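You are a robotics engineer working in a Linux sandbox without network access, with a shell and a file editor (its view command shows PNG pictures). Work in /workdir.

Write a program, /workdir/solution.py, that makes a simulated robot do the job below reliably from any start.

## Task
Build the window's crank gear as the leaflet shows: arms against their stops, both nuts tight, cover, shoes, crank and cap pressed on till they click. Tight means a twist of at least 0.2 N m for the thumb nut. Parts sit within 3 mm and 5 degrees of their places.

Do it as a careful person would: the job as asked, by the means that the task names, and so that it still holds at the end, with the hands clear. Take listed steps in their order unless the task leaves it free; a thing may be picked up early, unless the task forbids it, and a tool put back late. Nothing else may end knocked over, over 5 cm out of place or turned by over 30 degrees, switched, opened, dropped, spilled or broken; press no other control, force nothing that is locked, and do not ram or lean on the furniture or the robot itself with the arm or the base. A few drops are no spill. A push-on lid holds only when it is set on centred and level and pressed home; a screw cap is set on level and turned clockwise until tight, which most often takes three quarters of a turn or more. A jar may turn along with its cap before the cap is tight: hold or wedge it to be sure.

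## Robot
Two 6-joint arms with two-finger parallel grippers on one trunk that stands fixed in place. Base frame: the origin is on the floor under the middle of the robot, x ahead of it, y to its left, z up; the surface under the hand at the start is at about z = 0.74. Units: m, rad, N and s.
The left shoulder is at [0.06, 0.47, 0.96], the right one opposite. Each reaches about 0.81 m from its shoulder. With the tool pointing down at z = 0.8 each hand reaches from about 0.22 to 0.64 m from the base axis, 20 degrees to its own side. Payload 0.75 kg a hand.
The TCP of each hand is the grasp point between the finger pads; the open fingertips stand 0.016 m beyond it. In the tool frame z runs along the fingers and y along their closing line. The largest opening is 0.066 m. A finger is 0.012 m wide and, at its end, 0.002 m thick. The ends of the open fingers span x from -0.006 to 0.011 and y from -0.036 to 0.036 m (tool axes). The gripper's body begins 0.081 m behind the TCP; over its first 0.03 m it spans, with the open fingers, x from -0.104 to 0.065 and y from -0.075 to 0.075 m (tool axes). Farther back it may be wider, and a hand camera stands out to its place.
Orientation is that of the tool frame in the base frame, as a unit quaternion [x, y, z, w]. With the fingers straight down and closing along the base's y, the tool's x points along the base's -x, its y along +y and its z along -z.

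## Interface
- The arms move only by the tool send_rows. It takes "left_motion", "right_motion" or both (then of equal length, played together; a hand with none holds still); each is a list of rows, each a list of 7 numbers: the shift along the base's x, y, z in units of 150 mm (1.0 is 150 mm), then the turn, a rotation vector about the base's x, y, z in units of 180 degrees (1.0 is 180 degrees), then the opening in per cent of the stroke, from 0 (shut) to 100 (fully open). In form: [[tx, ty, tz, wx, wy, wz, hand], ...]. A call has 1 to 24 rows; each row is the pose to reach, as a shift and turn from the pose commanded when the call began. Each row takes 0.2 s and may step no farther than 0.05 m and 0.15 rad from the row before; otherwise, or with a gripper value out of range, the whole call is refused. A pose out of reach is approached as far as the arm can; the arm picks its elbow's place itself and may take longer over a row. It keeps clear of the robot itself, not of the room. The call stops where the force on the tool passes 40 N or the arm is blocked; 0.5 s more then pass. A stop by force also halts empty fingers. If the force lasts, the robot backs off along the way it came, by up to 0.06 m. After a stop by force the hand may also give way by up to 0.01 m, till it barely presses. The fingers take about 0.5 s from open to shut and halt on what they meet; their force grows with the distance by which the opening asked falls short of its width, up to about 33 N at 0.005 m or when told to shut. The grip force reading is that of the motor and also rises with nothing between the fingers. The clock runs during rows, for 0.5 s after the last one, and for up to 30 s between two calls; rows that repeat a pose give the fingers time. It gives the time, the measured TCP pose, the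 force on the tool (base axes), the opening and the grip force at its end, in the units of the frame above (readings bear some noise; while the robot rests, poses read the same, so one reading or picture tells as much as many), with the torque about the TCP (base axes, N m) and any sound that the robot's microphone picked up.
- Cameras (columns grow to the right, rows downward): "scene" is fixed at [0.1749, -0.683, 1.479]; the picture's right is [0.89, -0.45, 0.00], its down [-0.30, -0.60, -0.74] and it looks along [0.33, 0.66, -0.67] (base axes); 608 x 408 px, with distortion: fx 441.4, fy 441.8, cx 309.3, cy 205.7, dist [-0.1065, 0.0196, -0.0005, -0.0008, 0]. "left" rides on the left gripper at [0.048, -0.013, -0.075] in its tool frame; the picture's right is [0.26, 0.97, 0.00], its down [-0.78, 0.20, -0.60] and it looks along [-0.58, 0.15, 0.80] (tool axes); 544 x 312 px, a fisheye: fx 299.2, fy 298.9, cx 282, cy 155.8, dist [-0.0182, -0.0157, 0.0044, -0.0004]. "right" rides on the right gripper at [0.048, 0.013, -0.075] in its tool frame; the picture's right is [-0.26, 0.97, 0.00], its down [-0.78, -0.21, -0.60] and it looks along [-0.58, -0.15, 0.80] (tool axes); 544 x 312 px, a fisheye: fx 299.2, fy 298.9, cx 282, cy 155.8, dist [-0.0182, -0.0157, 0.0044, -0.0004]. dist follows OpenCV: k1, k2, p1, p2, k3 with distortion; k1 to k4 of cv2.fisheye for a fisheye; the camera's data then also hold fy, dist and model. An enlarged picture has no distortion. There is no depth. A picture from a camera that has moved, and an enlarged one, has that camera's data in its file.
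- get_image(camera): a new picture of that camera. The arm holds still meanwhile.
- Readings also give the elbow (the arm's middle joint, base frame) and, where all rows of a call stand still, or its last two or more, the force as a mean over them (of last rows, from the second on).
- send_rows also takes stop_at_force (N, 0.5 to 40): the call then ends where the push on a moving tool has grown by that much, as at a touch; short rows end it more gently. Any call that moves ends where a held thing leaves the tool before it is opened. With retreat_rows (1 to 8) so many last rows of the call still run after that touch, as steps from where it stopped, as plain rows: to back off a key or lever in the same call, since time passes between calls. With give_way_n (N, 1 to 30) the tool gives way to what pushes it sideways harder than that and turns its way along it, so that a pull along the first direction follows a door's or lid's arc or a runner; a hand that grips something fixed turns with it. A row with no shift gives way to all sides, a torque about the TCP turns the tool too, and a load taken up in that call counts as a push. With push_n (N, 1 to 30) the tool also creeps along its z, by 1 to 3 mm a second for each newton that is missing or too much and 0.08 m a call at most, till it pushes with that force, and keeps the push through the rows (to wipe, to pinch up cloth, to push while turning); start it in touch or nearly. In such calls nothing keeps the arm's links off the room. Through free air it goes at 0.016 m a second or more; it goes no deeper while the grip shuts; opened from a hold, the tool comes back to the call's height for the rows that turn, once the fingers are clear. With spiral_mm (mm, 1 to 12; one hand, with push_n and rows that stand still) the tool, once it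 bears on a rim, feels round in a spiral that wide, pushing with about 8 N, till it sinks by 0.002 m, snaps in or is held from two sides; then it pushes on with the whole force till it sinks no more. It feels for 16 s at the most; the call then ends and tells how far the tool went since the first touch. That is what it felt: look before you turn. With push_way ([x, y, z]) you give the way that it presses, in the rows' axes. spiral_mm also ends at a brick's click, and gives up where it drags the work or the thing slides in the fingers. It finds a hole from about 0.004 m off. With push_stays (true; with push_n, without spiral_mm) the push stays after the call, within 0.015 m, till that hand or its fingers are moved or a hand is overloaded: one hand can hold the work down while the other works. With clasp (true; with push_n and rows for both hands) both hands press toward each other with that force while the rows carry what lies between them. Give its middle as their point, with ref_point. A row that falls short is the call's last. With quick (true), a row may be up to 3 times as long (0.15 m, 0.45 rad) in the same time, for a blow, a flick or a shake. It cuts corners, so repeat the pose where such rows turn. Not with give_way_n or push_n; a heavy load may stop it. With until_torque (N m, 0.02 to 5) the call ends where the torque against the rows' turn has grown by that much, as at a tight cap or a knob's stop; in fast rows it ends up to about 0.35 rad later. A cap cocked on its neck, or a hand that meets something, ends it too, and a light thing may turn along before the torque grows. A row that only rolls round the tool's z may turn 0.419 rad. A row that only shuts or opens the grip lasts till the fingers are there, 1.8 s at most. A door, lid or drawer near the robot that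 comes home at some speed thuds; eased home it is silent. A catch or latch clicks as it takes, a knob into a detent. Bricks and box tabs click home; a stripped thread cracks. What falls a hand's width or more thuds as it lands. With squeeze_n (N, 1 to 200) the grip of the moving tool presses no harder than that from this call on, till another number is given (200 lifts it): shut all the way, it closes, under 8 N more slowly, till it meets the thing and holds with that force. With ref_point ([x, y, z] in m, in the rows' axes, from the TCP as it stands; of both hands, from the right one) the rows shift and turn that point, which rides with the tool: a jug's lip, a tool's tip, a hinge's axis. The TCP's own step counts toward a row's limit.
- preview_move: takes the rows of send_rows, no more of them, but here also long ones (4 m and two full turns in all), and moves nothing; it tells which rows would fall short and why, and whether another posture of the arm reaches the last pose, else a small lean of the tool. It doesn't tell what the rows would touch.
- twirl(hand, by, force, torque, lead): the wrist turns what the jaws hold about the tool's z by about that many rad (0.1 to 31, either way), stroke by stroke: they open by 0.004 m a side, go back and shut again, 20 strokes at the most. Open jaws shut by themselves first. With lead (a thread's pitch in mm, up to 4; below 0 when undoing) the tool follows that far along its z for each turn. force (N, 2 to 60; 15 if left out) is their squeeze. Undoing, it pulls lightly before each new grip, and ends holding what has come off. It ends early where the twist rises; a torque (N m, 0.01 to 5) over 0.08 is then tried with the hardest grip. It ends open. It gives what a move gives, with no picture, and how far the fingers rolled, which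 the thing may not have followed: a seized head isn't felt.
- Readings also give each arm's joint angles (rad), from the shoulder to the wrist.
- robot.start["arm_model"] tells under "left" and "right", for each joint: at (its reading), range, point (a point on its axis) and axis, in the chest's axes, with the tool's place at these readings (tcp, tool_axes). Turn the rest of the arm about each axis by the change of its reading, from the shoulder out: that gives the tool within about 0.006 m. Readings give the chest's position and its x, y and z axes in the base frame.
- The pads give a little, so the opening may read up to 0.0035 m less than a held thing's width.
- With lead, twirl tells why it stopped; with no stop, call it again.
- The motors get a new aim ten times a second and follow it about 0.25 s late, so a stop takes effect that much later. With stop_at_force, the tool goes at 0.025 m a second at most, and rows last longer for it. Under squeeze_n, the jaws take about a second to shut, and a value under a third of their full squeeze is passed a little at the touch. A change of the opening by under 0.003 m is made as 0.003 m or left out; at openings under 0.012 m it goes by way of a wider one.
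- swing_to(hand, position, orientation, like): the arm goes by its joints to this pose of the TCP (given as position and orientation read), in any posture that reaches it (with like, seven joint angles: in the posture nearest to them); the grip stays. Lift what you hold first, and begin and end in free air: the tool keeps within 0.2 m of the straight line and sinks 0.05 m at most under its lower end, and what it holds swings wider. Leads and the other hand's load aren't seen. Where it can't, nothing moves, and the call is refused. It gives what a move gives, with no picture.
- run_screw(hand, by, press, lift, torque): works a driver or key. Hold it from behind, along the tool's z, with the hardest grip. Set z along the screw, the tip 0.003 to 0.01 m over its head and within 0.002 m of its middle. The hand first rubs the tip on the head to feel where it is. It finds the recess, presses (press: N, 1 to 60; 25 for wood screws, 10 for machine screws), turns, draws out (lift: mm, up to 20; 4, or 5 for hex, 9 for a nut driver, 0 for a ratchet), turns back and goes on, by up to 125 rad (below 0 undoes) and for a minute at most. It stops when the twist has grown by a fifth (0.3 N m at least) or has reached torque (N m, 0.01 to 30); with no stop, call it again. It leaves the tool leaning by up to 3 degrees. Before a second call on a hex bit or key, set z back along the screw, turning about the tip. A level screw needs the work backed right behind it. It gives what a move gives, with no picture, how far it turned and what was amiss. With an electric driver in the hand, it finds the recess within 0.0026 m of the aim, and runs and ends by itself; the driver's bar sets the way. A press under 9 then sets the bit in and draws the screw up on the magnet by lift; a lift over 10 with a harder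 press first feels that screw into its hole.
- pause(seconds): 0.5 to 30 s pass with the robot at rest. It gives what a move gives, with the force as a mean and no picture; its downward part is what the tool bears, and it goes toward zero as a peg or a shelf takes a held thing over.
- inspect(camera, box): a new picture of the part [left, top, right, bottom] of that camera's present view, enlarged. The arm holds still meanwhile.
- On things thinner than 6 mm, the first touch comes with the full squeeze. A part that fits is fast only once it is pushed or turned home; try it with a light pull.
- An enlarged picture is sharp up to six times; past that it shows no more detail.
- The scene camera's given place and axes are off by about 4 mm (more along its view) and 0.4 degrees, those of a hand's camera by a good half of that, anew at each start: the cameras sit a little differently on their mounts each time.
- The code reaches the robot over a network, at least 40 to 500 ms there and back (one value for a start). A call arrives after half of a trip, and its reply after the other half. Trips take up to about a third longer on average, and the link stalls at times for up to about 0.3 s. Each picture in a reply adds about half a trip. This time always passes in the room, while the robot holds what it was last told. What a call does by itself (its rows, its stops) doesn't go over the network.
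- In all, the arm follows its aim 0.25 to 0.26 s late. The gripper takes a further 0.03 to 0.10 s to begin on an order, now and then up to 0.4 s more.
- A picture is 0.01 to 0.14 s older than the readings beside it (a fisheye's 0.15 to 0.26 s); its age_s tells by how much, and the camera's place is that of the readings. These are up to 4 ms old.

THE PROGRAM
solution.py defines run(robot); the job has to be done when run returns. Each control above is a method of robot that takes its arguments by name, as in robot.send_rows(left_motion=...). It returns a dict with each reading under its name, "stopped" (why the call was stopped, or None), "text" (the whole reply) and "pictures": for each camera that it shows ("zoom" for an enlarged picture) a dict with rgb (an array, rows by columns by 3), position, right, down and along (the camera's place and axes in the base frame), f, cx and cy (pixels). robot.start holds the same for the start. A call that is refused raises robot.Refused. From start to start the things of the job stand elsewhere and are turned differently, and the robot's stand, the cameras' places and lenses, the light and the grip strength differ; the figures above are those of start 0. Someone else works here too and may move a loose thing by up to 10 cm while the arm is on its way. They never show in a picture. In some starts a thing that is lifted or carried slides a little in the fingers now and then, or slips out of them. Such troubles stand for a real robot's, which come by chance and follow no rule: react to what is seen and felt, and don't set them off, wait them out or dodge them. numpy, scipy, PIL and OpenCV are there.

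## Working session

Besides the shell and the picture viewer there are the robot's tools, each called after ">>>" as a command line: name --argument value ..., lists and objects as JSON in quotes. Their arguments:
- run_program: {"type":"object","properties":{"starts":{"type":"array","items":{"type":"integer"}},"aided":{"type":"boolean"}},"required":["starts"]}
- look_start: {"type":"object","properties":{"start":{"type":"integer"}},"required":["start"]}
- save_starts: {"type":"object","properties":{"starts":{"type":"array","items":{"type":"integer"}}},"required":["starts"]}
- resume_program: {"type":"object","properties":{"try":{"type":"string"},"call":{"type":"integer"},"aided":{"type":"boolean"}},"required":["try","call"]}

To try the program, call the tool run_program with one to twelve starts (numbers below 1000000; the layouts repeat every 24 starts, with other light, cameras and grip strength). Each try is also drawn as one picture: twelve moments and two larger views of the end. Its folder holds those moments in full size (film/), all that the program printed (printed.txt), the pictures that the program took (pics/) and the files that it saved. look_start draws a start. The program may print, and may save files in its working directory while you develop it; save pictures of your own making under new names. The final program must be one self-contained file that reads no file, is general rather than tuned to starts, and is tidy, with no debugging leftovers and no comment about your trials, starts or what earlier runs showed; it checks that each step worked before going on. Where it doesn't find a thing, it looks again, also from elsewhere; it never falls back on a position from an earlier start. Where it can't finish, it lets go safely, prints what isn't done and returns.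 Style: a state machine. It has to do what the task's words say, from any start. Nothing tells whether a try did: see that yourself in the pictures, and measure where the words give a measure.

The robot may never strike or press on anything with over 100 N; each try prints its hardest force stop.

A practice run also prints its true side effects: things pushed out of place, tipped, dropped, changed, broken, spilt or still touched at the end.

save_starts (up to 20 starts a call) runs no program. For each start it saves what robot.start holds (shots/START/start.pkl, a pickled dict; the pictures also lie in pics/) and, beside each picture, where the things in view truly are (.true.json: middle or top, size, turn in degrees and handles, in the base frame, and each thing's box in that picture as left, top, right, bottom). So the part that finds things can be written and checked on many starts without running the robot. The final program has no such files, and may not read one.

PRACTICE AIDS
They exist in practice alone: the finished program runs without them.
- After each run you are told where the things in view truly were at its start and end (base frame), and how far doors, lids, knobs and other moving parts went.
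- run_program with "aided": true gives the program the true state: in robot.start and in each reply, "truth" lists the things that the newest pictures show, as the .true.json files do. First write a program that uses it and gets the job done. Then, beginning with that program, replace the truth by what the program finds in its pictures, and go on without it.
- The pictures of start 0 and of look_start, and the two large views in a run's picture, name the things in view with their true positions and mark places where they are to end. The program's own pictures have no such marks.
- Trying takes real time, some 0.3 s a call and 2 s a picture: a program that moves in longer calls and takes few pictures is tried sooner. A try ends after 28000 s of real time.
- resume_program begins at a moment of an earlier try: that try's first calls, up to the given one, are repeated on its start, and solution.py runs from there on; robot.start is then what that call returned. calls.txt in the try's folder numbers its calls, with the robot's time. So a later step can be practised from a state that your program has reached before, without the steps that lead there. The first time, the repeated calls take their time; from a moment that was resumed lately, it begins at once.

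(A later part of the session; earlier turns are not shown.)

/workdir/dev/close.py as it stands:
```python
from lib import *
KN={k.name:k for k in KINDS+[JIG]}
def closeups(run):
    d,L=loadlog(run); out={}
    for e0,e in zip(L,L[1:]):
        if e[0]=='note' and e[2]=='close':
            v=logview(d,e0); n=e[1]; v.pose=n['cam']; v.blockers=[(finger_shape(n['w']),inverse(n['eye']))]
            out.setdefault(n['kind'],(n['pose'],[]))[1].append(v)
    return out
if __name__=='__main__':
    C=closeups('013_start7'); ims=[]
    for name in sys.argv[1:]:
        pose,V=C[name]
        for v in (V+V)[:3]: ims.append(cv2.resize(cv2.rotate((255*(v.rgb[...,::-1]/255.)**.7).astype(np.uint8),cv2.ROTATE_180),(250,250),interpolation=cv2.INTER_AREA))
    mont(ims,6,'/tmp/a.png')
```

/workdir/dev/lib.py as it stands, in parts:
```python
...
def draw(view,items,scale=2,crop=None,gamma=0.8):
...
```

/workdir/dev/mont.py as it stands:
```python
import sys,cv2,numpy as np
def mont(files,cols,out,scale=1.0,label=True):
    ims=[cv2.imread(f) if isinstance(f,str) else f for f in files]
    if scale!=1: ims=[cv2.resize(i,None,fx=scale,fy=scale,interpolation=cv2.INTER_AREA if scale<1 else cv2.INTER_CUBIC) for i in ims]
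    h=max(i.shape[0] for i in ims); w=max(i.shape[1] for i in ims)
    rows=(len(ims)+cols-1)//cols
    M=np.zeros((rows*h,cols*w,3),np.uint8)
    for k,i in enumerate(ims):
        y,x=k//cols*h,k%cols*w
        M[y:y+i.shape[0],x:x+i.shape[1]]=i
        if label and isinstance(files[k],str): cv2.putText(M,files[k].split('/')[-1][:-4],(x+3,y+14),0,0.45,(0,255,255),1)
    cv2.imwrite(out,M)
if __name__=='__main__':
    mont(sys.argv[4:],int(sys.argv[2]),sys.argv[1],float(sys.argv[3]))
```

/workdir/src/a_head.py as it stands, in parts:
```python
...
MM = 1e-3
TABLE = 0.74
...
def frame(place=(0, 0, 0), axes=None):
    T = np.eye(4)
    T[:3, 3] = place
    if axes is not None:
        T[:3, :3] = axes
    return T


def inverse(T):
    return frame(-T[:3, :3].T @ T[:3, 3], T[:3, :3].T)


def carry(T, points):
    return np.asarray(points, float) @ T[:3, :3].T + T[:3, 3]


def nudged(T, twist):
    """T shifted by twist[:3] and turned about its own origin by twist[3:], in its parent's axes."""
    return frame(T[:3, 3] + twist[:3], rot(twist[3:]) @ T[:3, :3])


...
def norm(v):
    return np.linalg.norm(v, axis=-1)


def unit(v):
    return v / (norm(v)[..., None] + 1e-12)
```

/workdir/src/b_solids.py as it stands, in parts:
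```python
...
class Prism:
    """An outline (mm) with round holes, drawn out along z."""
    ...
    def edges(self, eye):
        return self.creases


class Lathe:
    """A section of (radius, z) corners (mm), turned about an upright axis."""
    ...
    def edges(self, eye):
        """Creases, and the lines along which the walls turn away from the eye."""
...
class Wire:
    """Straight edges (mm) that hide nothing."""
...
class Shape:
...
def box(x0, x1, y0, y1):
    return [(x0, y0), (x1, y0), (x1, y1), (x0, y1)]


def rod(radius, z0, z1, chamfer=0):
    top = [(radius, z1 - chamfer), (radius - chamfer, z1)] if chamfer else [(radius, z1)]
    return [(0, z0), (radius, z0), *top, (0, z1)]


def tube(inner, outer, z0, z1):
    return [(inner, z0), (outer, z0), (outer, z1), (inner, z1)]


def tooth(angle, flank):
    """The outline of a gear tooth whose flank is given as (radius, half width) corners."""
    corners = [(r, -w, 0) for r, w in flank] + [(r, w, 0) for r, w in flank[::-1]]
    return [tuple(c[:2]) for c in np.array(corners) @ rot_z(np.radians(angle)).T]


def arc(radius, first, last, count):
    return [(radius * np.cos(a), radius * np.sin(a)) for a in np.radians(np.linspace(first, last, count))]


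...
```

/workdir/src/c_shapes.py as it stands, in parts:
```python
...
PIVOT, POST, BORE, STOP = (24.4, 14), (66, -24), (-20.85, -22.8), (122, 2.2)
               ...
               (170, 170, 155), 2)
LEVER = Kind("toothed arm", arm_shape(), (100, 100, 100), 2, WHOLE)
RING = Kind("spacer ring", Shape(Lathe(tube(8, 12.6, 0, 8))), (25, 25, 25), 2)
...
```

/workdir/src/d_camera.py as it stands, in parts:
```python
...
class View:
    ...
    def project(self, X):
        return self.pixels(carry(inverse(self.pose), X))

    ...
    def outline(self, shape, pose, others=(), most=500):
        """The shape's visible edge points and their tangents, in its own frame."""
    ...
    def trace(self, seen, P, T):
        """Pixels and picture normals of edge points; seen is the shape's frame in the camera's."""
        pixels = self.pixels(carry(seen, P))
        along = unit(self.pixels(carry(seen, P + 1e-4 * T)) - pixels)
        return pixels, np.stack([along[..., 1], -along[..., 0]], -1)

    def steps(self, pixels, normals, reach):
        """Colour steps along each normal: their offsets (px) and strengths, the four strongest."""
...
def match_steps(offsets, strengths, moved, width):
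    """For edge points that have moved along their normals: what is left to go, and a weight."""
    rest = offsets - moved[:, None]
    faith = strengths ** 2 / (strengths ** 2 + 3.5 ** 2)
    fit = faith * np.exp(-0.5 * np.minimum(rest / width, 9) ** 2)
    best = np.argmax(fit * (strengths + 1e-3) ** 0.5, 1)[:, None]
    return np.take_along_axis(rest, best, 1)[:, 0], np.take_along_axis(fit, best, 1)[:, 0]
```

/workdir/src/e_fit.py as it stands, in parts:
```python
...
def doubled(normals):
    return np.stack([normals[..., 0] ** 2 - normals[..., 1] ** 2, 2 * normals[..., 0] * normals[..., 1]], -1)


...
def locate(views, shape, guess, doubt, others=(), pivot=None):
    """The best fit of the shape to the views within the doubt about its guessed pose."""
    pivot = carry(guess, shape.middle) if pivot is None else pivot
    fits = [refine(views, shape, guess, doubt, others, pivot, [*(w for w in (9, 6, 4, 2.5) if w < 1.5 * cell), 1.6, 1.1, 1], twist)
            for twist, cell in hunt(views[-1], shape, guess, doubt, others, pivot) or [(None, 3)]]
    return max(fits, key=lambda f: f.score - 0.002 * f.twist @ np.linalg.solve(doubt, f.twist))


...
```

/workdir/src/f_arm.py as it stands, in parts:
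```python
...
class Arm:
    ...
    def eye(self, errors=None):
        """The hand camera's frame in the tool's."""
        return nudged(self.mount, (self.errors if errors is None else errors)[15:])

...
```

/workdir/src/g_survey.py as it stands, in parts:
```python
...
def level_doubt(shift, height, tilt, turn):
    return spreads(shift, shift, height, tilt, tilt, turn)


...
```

>>> run_program --starts '[4]'

```text
start 4: the program ran to its end; ended at 155 s after 75 calls; force stops 0; side effects: none; picture: runs/014_start4/film.png
truly, at the start (base frame, m): pivot bushing middle [0.388, -0.007, 0.749], turned -136.0 degrees; toothed window arm middle [0.323, -0.287, 0.746], turned -86.0 degrees; spacer ring middle [0.678, -0.279, 0.744], turned 118.0 degrees; pivot bushing middle [0.433, 0.002, 0.749], turned 16.0 degrees; toothed window arm middle [0.436, -0.286, 0.746], turned -93.0 degrees; spacer ring middle [0.266, -0.114, 0.744], turned -93.0 degrees; bronze foot bearing middle [0.394, -0.137, 0.746], turned 120.0 degrees; pinion spindle middle [0.458, 0.195, 0.776], turned 43.0 degrees; gear top plate middle [0.36, 0.177, 0.748], turned -90.0 degrees; spindle collar middle [0.436, -0.134, 0.747], turned -57.0 degrees; track shoe middle [0.564, -0.278, 0.746], turned -117.0 degrees; thumb nut middle [0.421, -0.069, 0.747], turned 4.0 degrees; track shoe middle [0.686, -0.35, 0.746], turned -63.0 degrees; thumb nut middle [0.478, -0.081, 0.747], turned -46.0 degrees; gear cover middle [0.328, -0.099, 0.752], turned -90.0 degrees; spare window crank middle [0.422, 0.118, 0.755], turned -86.0 degrees
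truly, at the end (base frame, m): pivot bushing middle [0.388, -0.007, 0.749], turned -136.0 degrees; toothed window arm middle [0.323, -0.287, 0.746], turned -86.0 degrees; spacer ring middle [0.678, -0.279, 0.744], turned 118.0 degrees; pivot bushing middle [0.433, 0.002, 0.749], turned 16.0 degrees; toothed window arm middle [0.436, -0.286, 0.746], turned -93.0 degrees; spacer ring middle [0.266, -0.114, 0.744], turned -93.0 degrees; bronze foot bearing middle [0.394, -0.137, 0.746], turned 120.0 degrees; pinion spindle middle [0.458, 0.195, 0.776], turned 43.0 degrees; gear top plate middle [0.36, 0.177, 0.748], turned -90.0 degrees; spindle collar middle [0.436, -0.134, 0.747], turned -57.0 degrees; track shoe middle [0.564, -0.278, 0.746], turned -117.0 degrees; thumb nut middle [0.421, -0.069, 0.747], turned 4.0 degrees; track shoe middle [0.686, -0.35, 0.746], turned -63.0 degrees; thumb nut middle [0.478, -0.081, 0.747], turned -46.0 degrees; gear cover middle [0.328, -0.099, 0.752], turned -90.0 degrees; spare window crank middle [0.422, 0.118, 0.755], turned -87.0 degrees
```

```bash
cd /workdir/dev && python - <<'E'
from close import *
C=closeups('014_start4'); print({k:len(v[1]) for k,v in C.items()}); ims=[]
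for name in ["crank","spindle","collar","cap","bushing","bearing","spacer ring","thumb nut"]:
    if name in C:
        for v in C[name][1]: ims.append(cv2.resize(cv2.rotate((255*(v.rgb[...,::-1]/255.)**.7).astype(np.uint8),cv2.ROTATE_180),(250,250),interpolation=cv2.INTER_AREA))
mont(ims,6,'/tmp/a.png')
E
cat ../runs/014_start4/printed.txt | tail -5
```

```text
{'top plate': 1, 'crank': 2, 'spindle': 1, 'cap': 2, 'cover': 1, 'thumb nut': 2, 'collar': 2, 'spacer ring': 1, 'bushing': 2, 'shoe': 2, 'bearing': 1}
```

View /tmp/a.png

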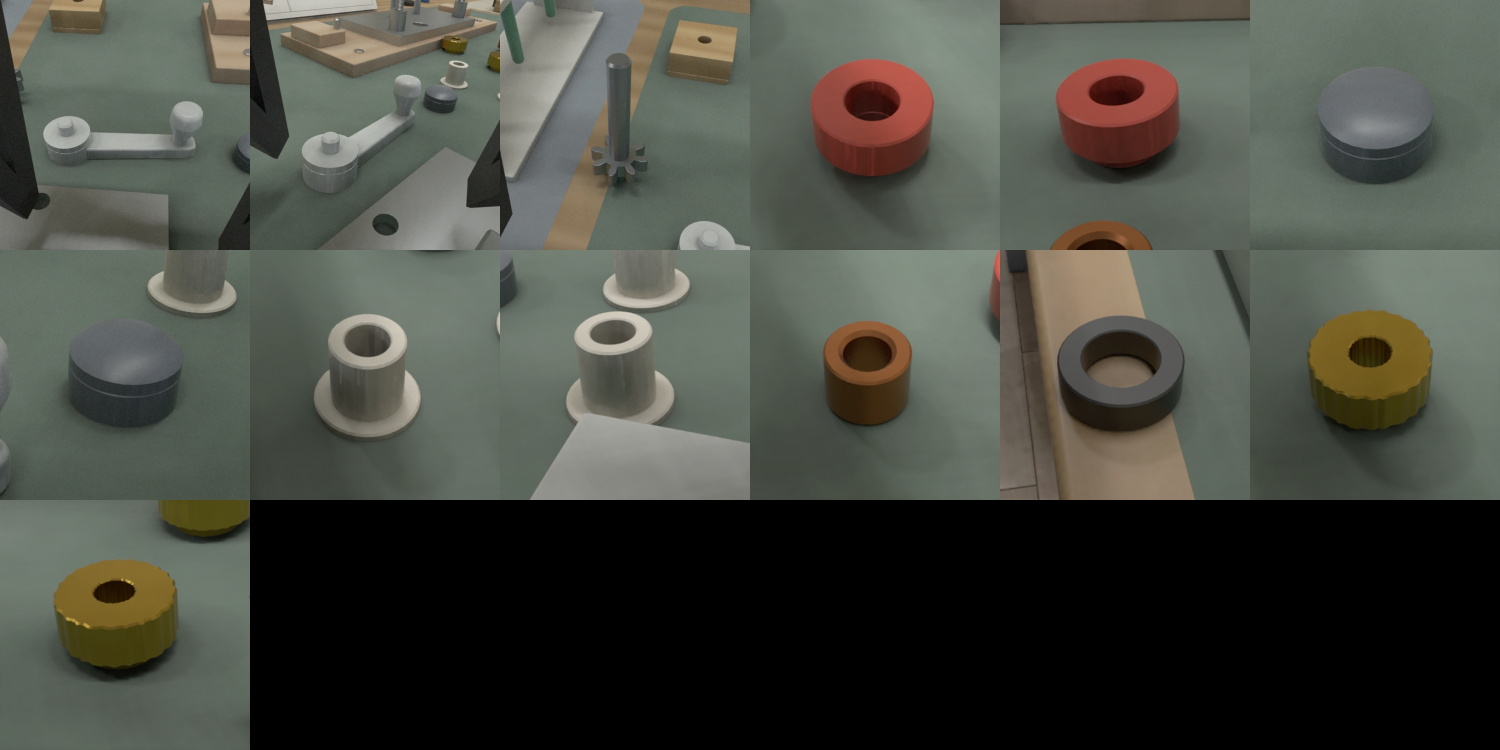

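```bash
cd /workdir/dev && cat > fit2.py <<'E'
from lib import *
from scipy.spatial import cKDTree
class Ob(dict): __getattr__=dict.__getitem__
M=dict(
bearing=(dict(ri=4.3,rc=5.5,ro=7.5,h=12),lambda d:Shape(Lathe([(d.ri,0),(d.ro,0),(d.ro,d.h),(d.rc,d.h),(d.ri,d.h-(d.rc-d.ri))]))),
bushing=(dict(ri=4.4,ro=7,rf=10,hf=1.5,h=17.5),lambda d:Shape(Lathe([(d.ri,0),(d.rf,0),(d.rf,d.hf),(d.ro,d.hf),(d.ro,d.h),(d.ri,d.h)]))),
ring=(dict(ri=8,ro=12.5,h=8),lambda d:Shape(Lathe(tube(d.ri,d.ro,0,d.h)))),
collar=(dict(ri=5.3,ro=11,z0=6,h=14,rs=7.5),lambda d:Shape(Lathe([(d.ri,0),(d.rs,0),(d.rs,d.z0),(d.ro,d.z0),(d.ro,d.h),(d.ri,d.h)]))),
nut=(dict(ri=4.2,ro=12,z0=4,h=14,rs=8),lambda d:Shape(Lathe([(d.ri,0),(d.rs,0),(d.rs,d.z0),(d.ro,d.z0),(d.ro,d.h),(d.ri,d.h)]))),
shoe=(dict(ro=8.9,h=13,c=1.2),lambda d:Shape(Lathe(rod(d.ro,0,d.h,d.c)))),
cap=(dict(ro=11,h1=9.5,h2=11.5,h=12.5),lambda d:Shape(Lathe([(0,0),(d.ro,0),(d.ro,d.h1),(6.5,d.h2),(0,d.h2+.8)]))),
spindle=(dict(r=4.95,h=72,z0=11.5,z1=19.5,root=8.1,tip=14.5,wt=.7,wm=1.8,wr=1.8,rf=4),lambda d:Shape(Lathe(rod(d.rf,0,d.z0)),Prism(sum([tooth(45*k,[(d.root,d.wr),(12,d.wm),(d.tip,d.wt)]) for k in range(8)],[]),d.z0,d.z1),Lathe(rod(d.r,d.z1,d.h,1)))),
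crank=(dict(r=12,h=14,sr=4,sh=20,w0=6.8,w1=5.7,end=66,az0=1,az1=7,kx=60,k0=4,k1=7.8,kz=23,kh=30,kn=10),lambda d:Shape(Lathe(rod(d.r,0,d.h)),Lathe(rod(d.sr,d.h,d.sh,.7)),Prism([(9,-d.w0),(d.end,-d.w1),(d.end,d.w1),(9,d.w0)],d.az0,d.az1),
      Lathe([(0,d.az1),(d.k0,d.az1),(d.k0+.3,d.kn),(d.k1,d.kz),(d.k1-.7,d.kz+(d.kh-d.kz)*.45),(d.k1-2.8,d.kh-1),(0,d.kh)],d.kx,0))),
arm=(dict(root=20.25,tip=26.45,wt=.66,wm=1.85,wr=2.1,hole=8.1,t=8,bt=4,w0=10.1,w1=7,end=119.4,r0=19.5,r1=84.5,rw=3.8,rz=9.5,px=110,pr=2.85,pz=13,ph=5.65),lambda d:Shape(Prism(sum([tooth(180+d.ph+22.5*k,[(d.root-.11,d.wr),(24,d.wm),(d.tip,d.wt)]) for k in range(-5,5)],[])+arc(d.root,290,420,14),0,d.t,[(0,0,d.hole)]),
      Prism([(17,-d.w0),(d.end-5,-d.w1),(d.end-1.5,1.5-d.w1),(d.end,5-d.w1),(d.end,d.w1-5),(d.end-1.5,d.w1-1.5),(d.end-5,d.w1),(17,d.w0)],0,d.bt),Prism(box(d.r0,d.r1,-d.rw,d.rw),d.bt,d.rz),Lathe(rod(d.pr,d.bt,d.pz,.6),d.px,0))),
plate=(dict(x=84.2,y0=-41.2,y1=23.1,t=4,pinx=24.4,pr=4.65,hx=-20.85,hy=-22.8,hr=8.35,qx=66,qy=-24,qr=4.65,r0=2.5,r1=39.5,ry0=-21.9,ry1=-15.5,rz=17),lambda d:Shape(Prism(box(-d.x,d.x,d.y0,d.y1),0,d.t,[(d.hx,d.hy,d.hr)]+[(s*d.pinx,14,d.pr) for s in(1,-1)]+[(s*d.qx,d.qy,d.qr) for s in(1,-1)]),Prism(box(d.r0,d.r1,d.ry0,d.ry1),d.t,d.rz))),
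cover=(dict(x=84,y0=-40.9,y1=18.1,h=24,hr=6.3),lambda d:Shape(Prism(box(-d.x,d.x,d.y0,d.y1),0,d.h,[(*BORE,d.hr)]))))
def fitdims(name,obs,sig=1.,widths=(6,4,3,2,1.5,1.2,1.2),free=None):
    """obs: list of [view, pose, doubt]"""
    d,build=M[name]; d=Ob(d); d0=dict(d); keys=free or list(d); n=len(keys); tw=np.zeros((len(obs),6))
    for width in widths:
        S=build(d); SP=[build(Ob({**d,k:d[k]+.1})) for k in keys]; H=np.zeros((n+6*len(obs),)*2); b=np.zeros(len(H)); W=[]
        H[:n,:n]=np.eye(n)/sig**2; b[:n]=[(d0[k]-d[k])/sig**2 for k in keys]
        for i,(v,pose,doubt) in enumerate(obs):
            o=n+6*i; F=np.linalg.inv(doubt); H[o:o+6,o:o+6]+=F; b[o:o+6]-=F@tw[i]; T=nudged(pose,tw[i]); sc=max(1,v.focal[0]/500)
            P,Tn=v.outline(S,T)
            if len(P)<9: continue
            X=carry(T,P); px,nn=v.trace(inverse(v.pose)@T,P,Tn); G=(((v.project(X+1e-5*np.eye(3)[:,None])-px)*nn).sum(-1)/1e-5).T
            A=[]
            for s2 in SP:
                P2,T2=s2.edges(carry(inverse(T),v.pose[:3,3])); j=cKDTree(np.c_[P2,doubled(T2[:,:2])*.002]).query(np.c_[P,doubled(Tn[:,:2])*.002])[1]
                dv=P2[j]-P; dv-=T2[j]*(dv*T2[j]).sum(1)[:,None]; dv[norm(dv)>3e-4]=0; A.append((dv@T[:3,:3].T*G).sum(1)/.1)
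            A=np.c_[np.array(A).T,G,np.cross(X-T[:3,3],G)]; r,w=match_steps(*v.steps(px,nn,2.5*width*sc),np.zeros(len(P)),width*sc); W+=list(w); w=w/(width*sc)**2
            idx=np.r_[0:n,o:o+6]; H[np.ix_(idx,idx)]+=A.T@(A*w[:,None]); b[idx]+=A.T@(r*w)
        x=np.linalg.solve(H,b); tw+=x[n:].reshape(-1,6)
        for k,e in zip(keys,x): d[k]+=e
    sd=np.sqrt(np.diag(np.linalg.inv(H)))
    print(name,len(obs),'score %.2f'%np.mean(W),' '.join(f'{k}={d[k]:.2f}'+('?' if s>.4 else '') for k,s in zip(keys,sd)),'dz',tw[:,2]*1e3 if len(obs)<7 else tw[:,2].mean()*1e3)
    return build(d),[nudged(o[1],t) for o,t in zip(obs,tw)]
if __name__=='__main__':
    from close import *
    A,B=closeups('013_start7'),closeups('014_start4'); ims=[]
    use={'crank':3,'spindle':3,'thumb nut':1,'shoe':3,'toothed arm':2}
    for name,full in dict(bearing='bearing',bushing='bushing',ring='spacer ring',collar='collar',nut='thumb nut',shoe='shoe',cap='cap',spindle='spindle',crank='crank').items():
        obs=[]; S=M[name][1](Ob(M[name][0]))
        for C,n in((A,use.get(full,0)),(B,9)):
            for v in C[full][1][:n]:
                side=C[full][0][2,2]<.9; D=level_doubt(.006,.0005,.04 if side else .002,.1 if KN[full].period else 1e-4)
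                f=locate([v],S,C[full][0],D); obs.append([v,f.pose if side else frame([*f.pose[:2,3],TABLE],f.pose[:3,:3]),level_doubt(.003,.002 if side else .0005,.04 if side else .002,.05 if KN[full].period else 1e-4)])
        S,P=fitdims(name,obs)
        if name=='crank': print([ (p[2,3]-TABLE,Rotation.from_matrix(p[:3,:3]).as_euler('ZYX',degrees=True)) for p in P])
        for o,p in list(zip(obs,P))[::-1][:4 if name=='crank' else 2 if name in('spindle','cap') else 1]: ims.append(cv2.resize(cv2.rotate(draw(o[0],[(S,p)],1),cv2.ROTATE_180),(360,360),interpolation=cv2.INTER_AREA))
    mont(ims,5,'/tmp/a.png',.85)
E
python fit2.py
```

```text
bearing 1 score 0.82 ri=4.49 rc=4.70 ro=8.11 h=11.42 dz [0.01]
bushing 2 score 0.81 ri=4.51 ro=7.64 rf=11.26 hf=0.21 h=16.01 dz [-0.21  0.41]
ring 1 score 0.82 ri=8.38 ro=12.98 h=8.47 dz [0.1]
collar 2 score 0.84 ri=5.45 ro=12.10 z0=5.43? h=13.95 rs=7.15? dz [-0.17  0.4 ]
nut 3 score 0.73 ri=4.32 ro=12.53 z0=6.46 h=15.85 rs=8.59 dz [-0.29  0.04  0.79]
shoe 5 score 0.67 ro=9.07 h=12.89 c=0.99 dz [ 0.1   0.47 -0.97  0.07  0.18]
cap 2 score 0.57 ro=11.15 h1=10.07 h2=11.50? h=12.50? dz [-0.02  0.13]
spindle 4 score 0.77 r=4.94 h=72.49 z0=10.90 z1=18.43 root=8.33 tip=14.54 wt=0.68 wm=1.91 wr=1.53 rf=2.84 dz [-0.16  0.07 -0.52  0.79]
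crank 5 score 0.77 r=12.15 h=14.06 sr=3.98 sh=21.08 w0=7.04 w1=5.11 end=66.70 az0=0.24 az1=7.60 kx=60.48 k0=3.85 k1=8.61 kz=23.83 kh=30.86 kn=11.36 dz [-2.43 -1.35 -2.69  0.87  0.14]
[(np.float64(0.010152134403169866), array([ 1.88,  5.16, 85.85])), (np.float64(0.011249564535735335), array([ 2.06,  5.56, 85.48])), (np.float64(0.009498936845330319), array([ 1.82,  5.24, 85.3 ])), (np.float64(0.0008728962824702258), array([-86.12,  -0.04,  -0.  ])), (np.float64(0.00013854257260259573), array([-85.92,   0.01,   0.03]))]
```

View /tmp/a.png

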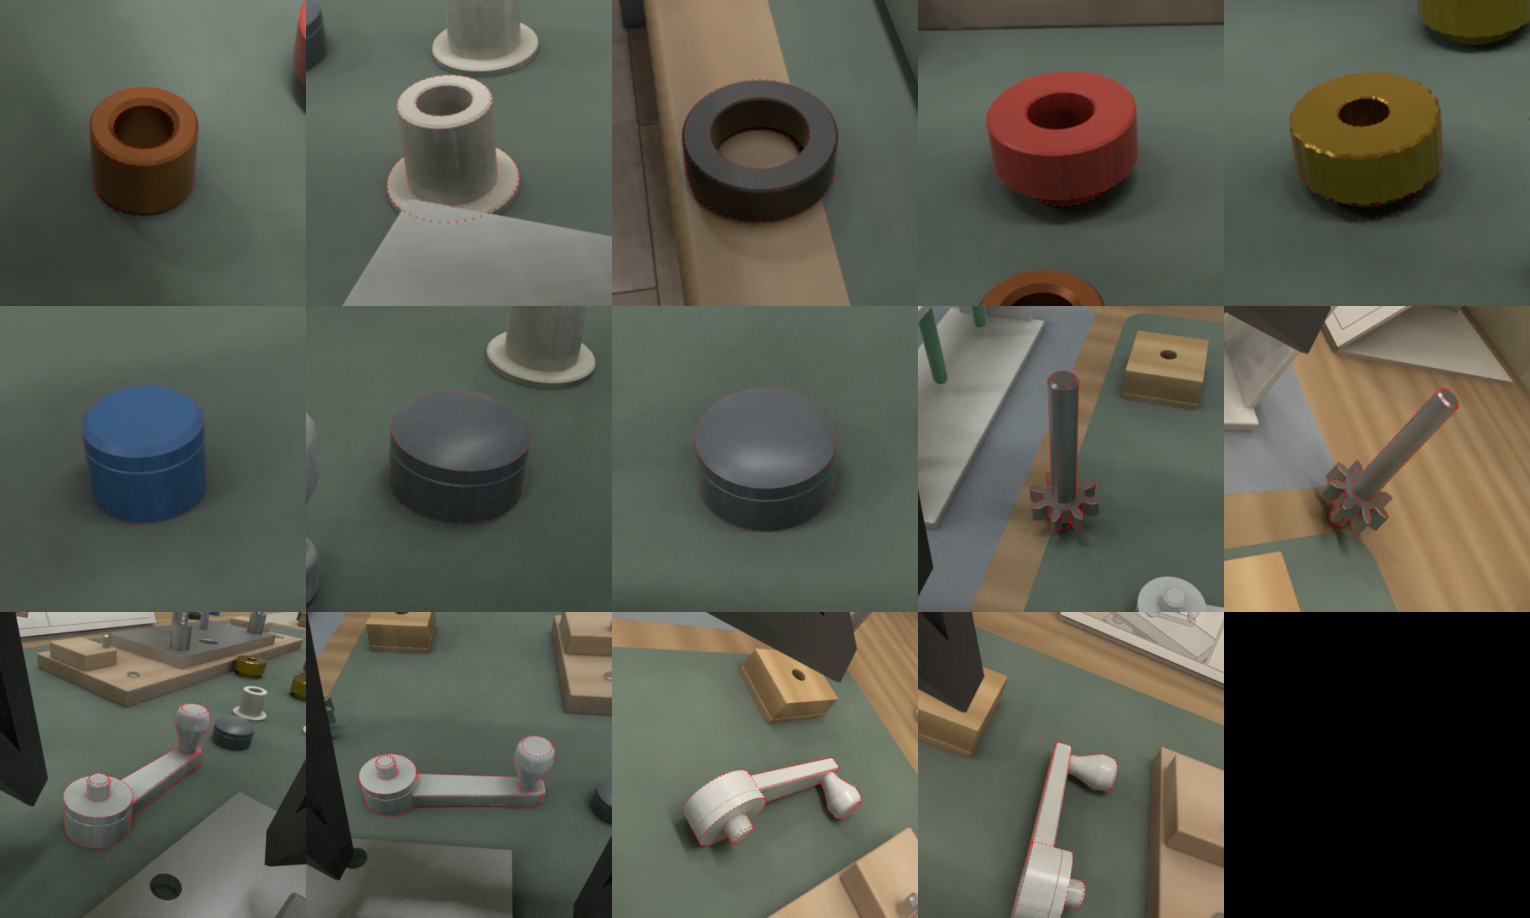

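```bash
cd /workdir/dev && cat > /tmp/o.py <<'E'
import sys; sys.path.insert(0,'/workdir/dev')
from fit2 import *
from close import *
B=closeups('014_start4'); A=closeups('013_start7')
for C,name,full,top,r in((B,'bushing','bushing',17.5,7.3),(B,'collar','collar',14,11.5),(B,'nut','thumb nut',14,12),(B,'shoe','shoe',13,8),(A,'shoe','shoe',13,8),(B,'cap','cap',10,11)):
    S=Shape(Wire([[(r*np.cos(a),r*np.sin(a),top),(r*np.cos(a+.2),r*np.sin(a+.2),top)] for a in np.arange(0,6.28,.2)]))
    S0=M[name][1](Ob(M[name][0])); rays=[]
    for v in C[full][1]:
        f=locate([v],S0,C[full][0],level_doubt(.006,.006,.002,1e-4)); c=carry(f.pose,[0,0,top*MM]); rays.append((v.pose[:3,3],unit(c-v.pose[:3,3]),norm(c-v.pose[:3,3]),f.pose[2,3]-TABLE,f.score))
    H=sum(np.eye(3)-np.outer(d,d) for o,d,*_ in rays); X=np.linalg.solve(H,sum((np.eye(3)-np.outer(d,d))@o for o,d,*_ in rays))
    print(name,'tri z of top',(X[2]-TABLE)*1e3,[(round(norm(X-o)*1e3,1),round(l*1e3,1),round(norm(np.cross(X-o,d))*1e3,1),round(s,2)) for o,d,l,z,s in rays],'ang',np.degrees(np.arccos(rays[0][1]@rays[1][1])).round())
E
python /tmp/o.py | sed 's/np.float64//g'
```

```text
bushing tri z of top 18.09291757625764 [((145.5), (138.0), (0.2), (0.34)), ((140.8), (131.1), (0.2), (0.34))] ang 40.0
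collar tri z of top 14.58581674579007 [((148.9), (136.5), (0.3), (0.49)), ((141.0), (129.0), (0.3), (0.48))] ang 41.0
nut tri z of top 14.388485992074095 [((149.2), (140.4), (0.3), (0.41)), ((144.3), (139.2), (0.3), (0.39))] ang 40.0
shoe tri z of top 13.601964920815778 [((149.7), (147.5), (0.2), (0.47)), ((144.0), (142.5), (0.2), (0.48))] ang 40.0
shoe tri z of top 12.563517790773805 [((150.5), (147.1), (0.4), (0.53)), ((146.6), (144.1), (1.4), (0.51)), ((155.7), (150.8), (1.3), (0.56))] ang 41.0
cap tri z of top 11.485304378108129 [((150.6), (149.2), (0.0), (0.46)), ((144.5), (143.8), (0.0), (0.39))] ang 45.0
```

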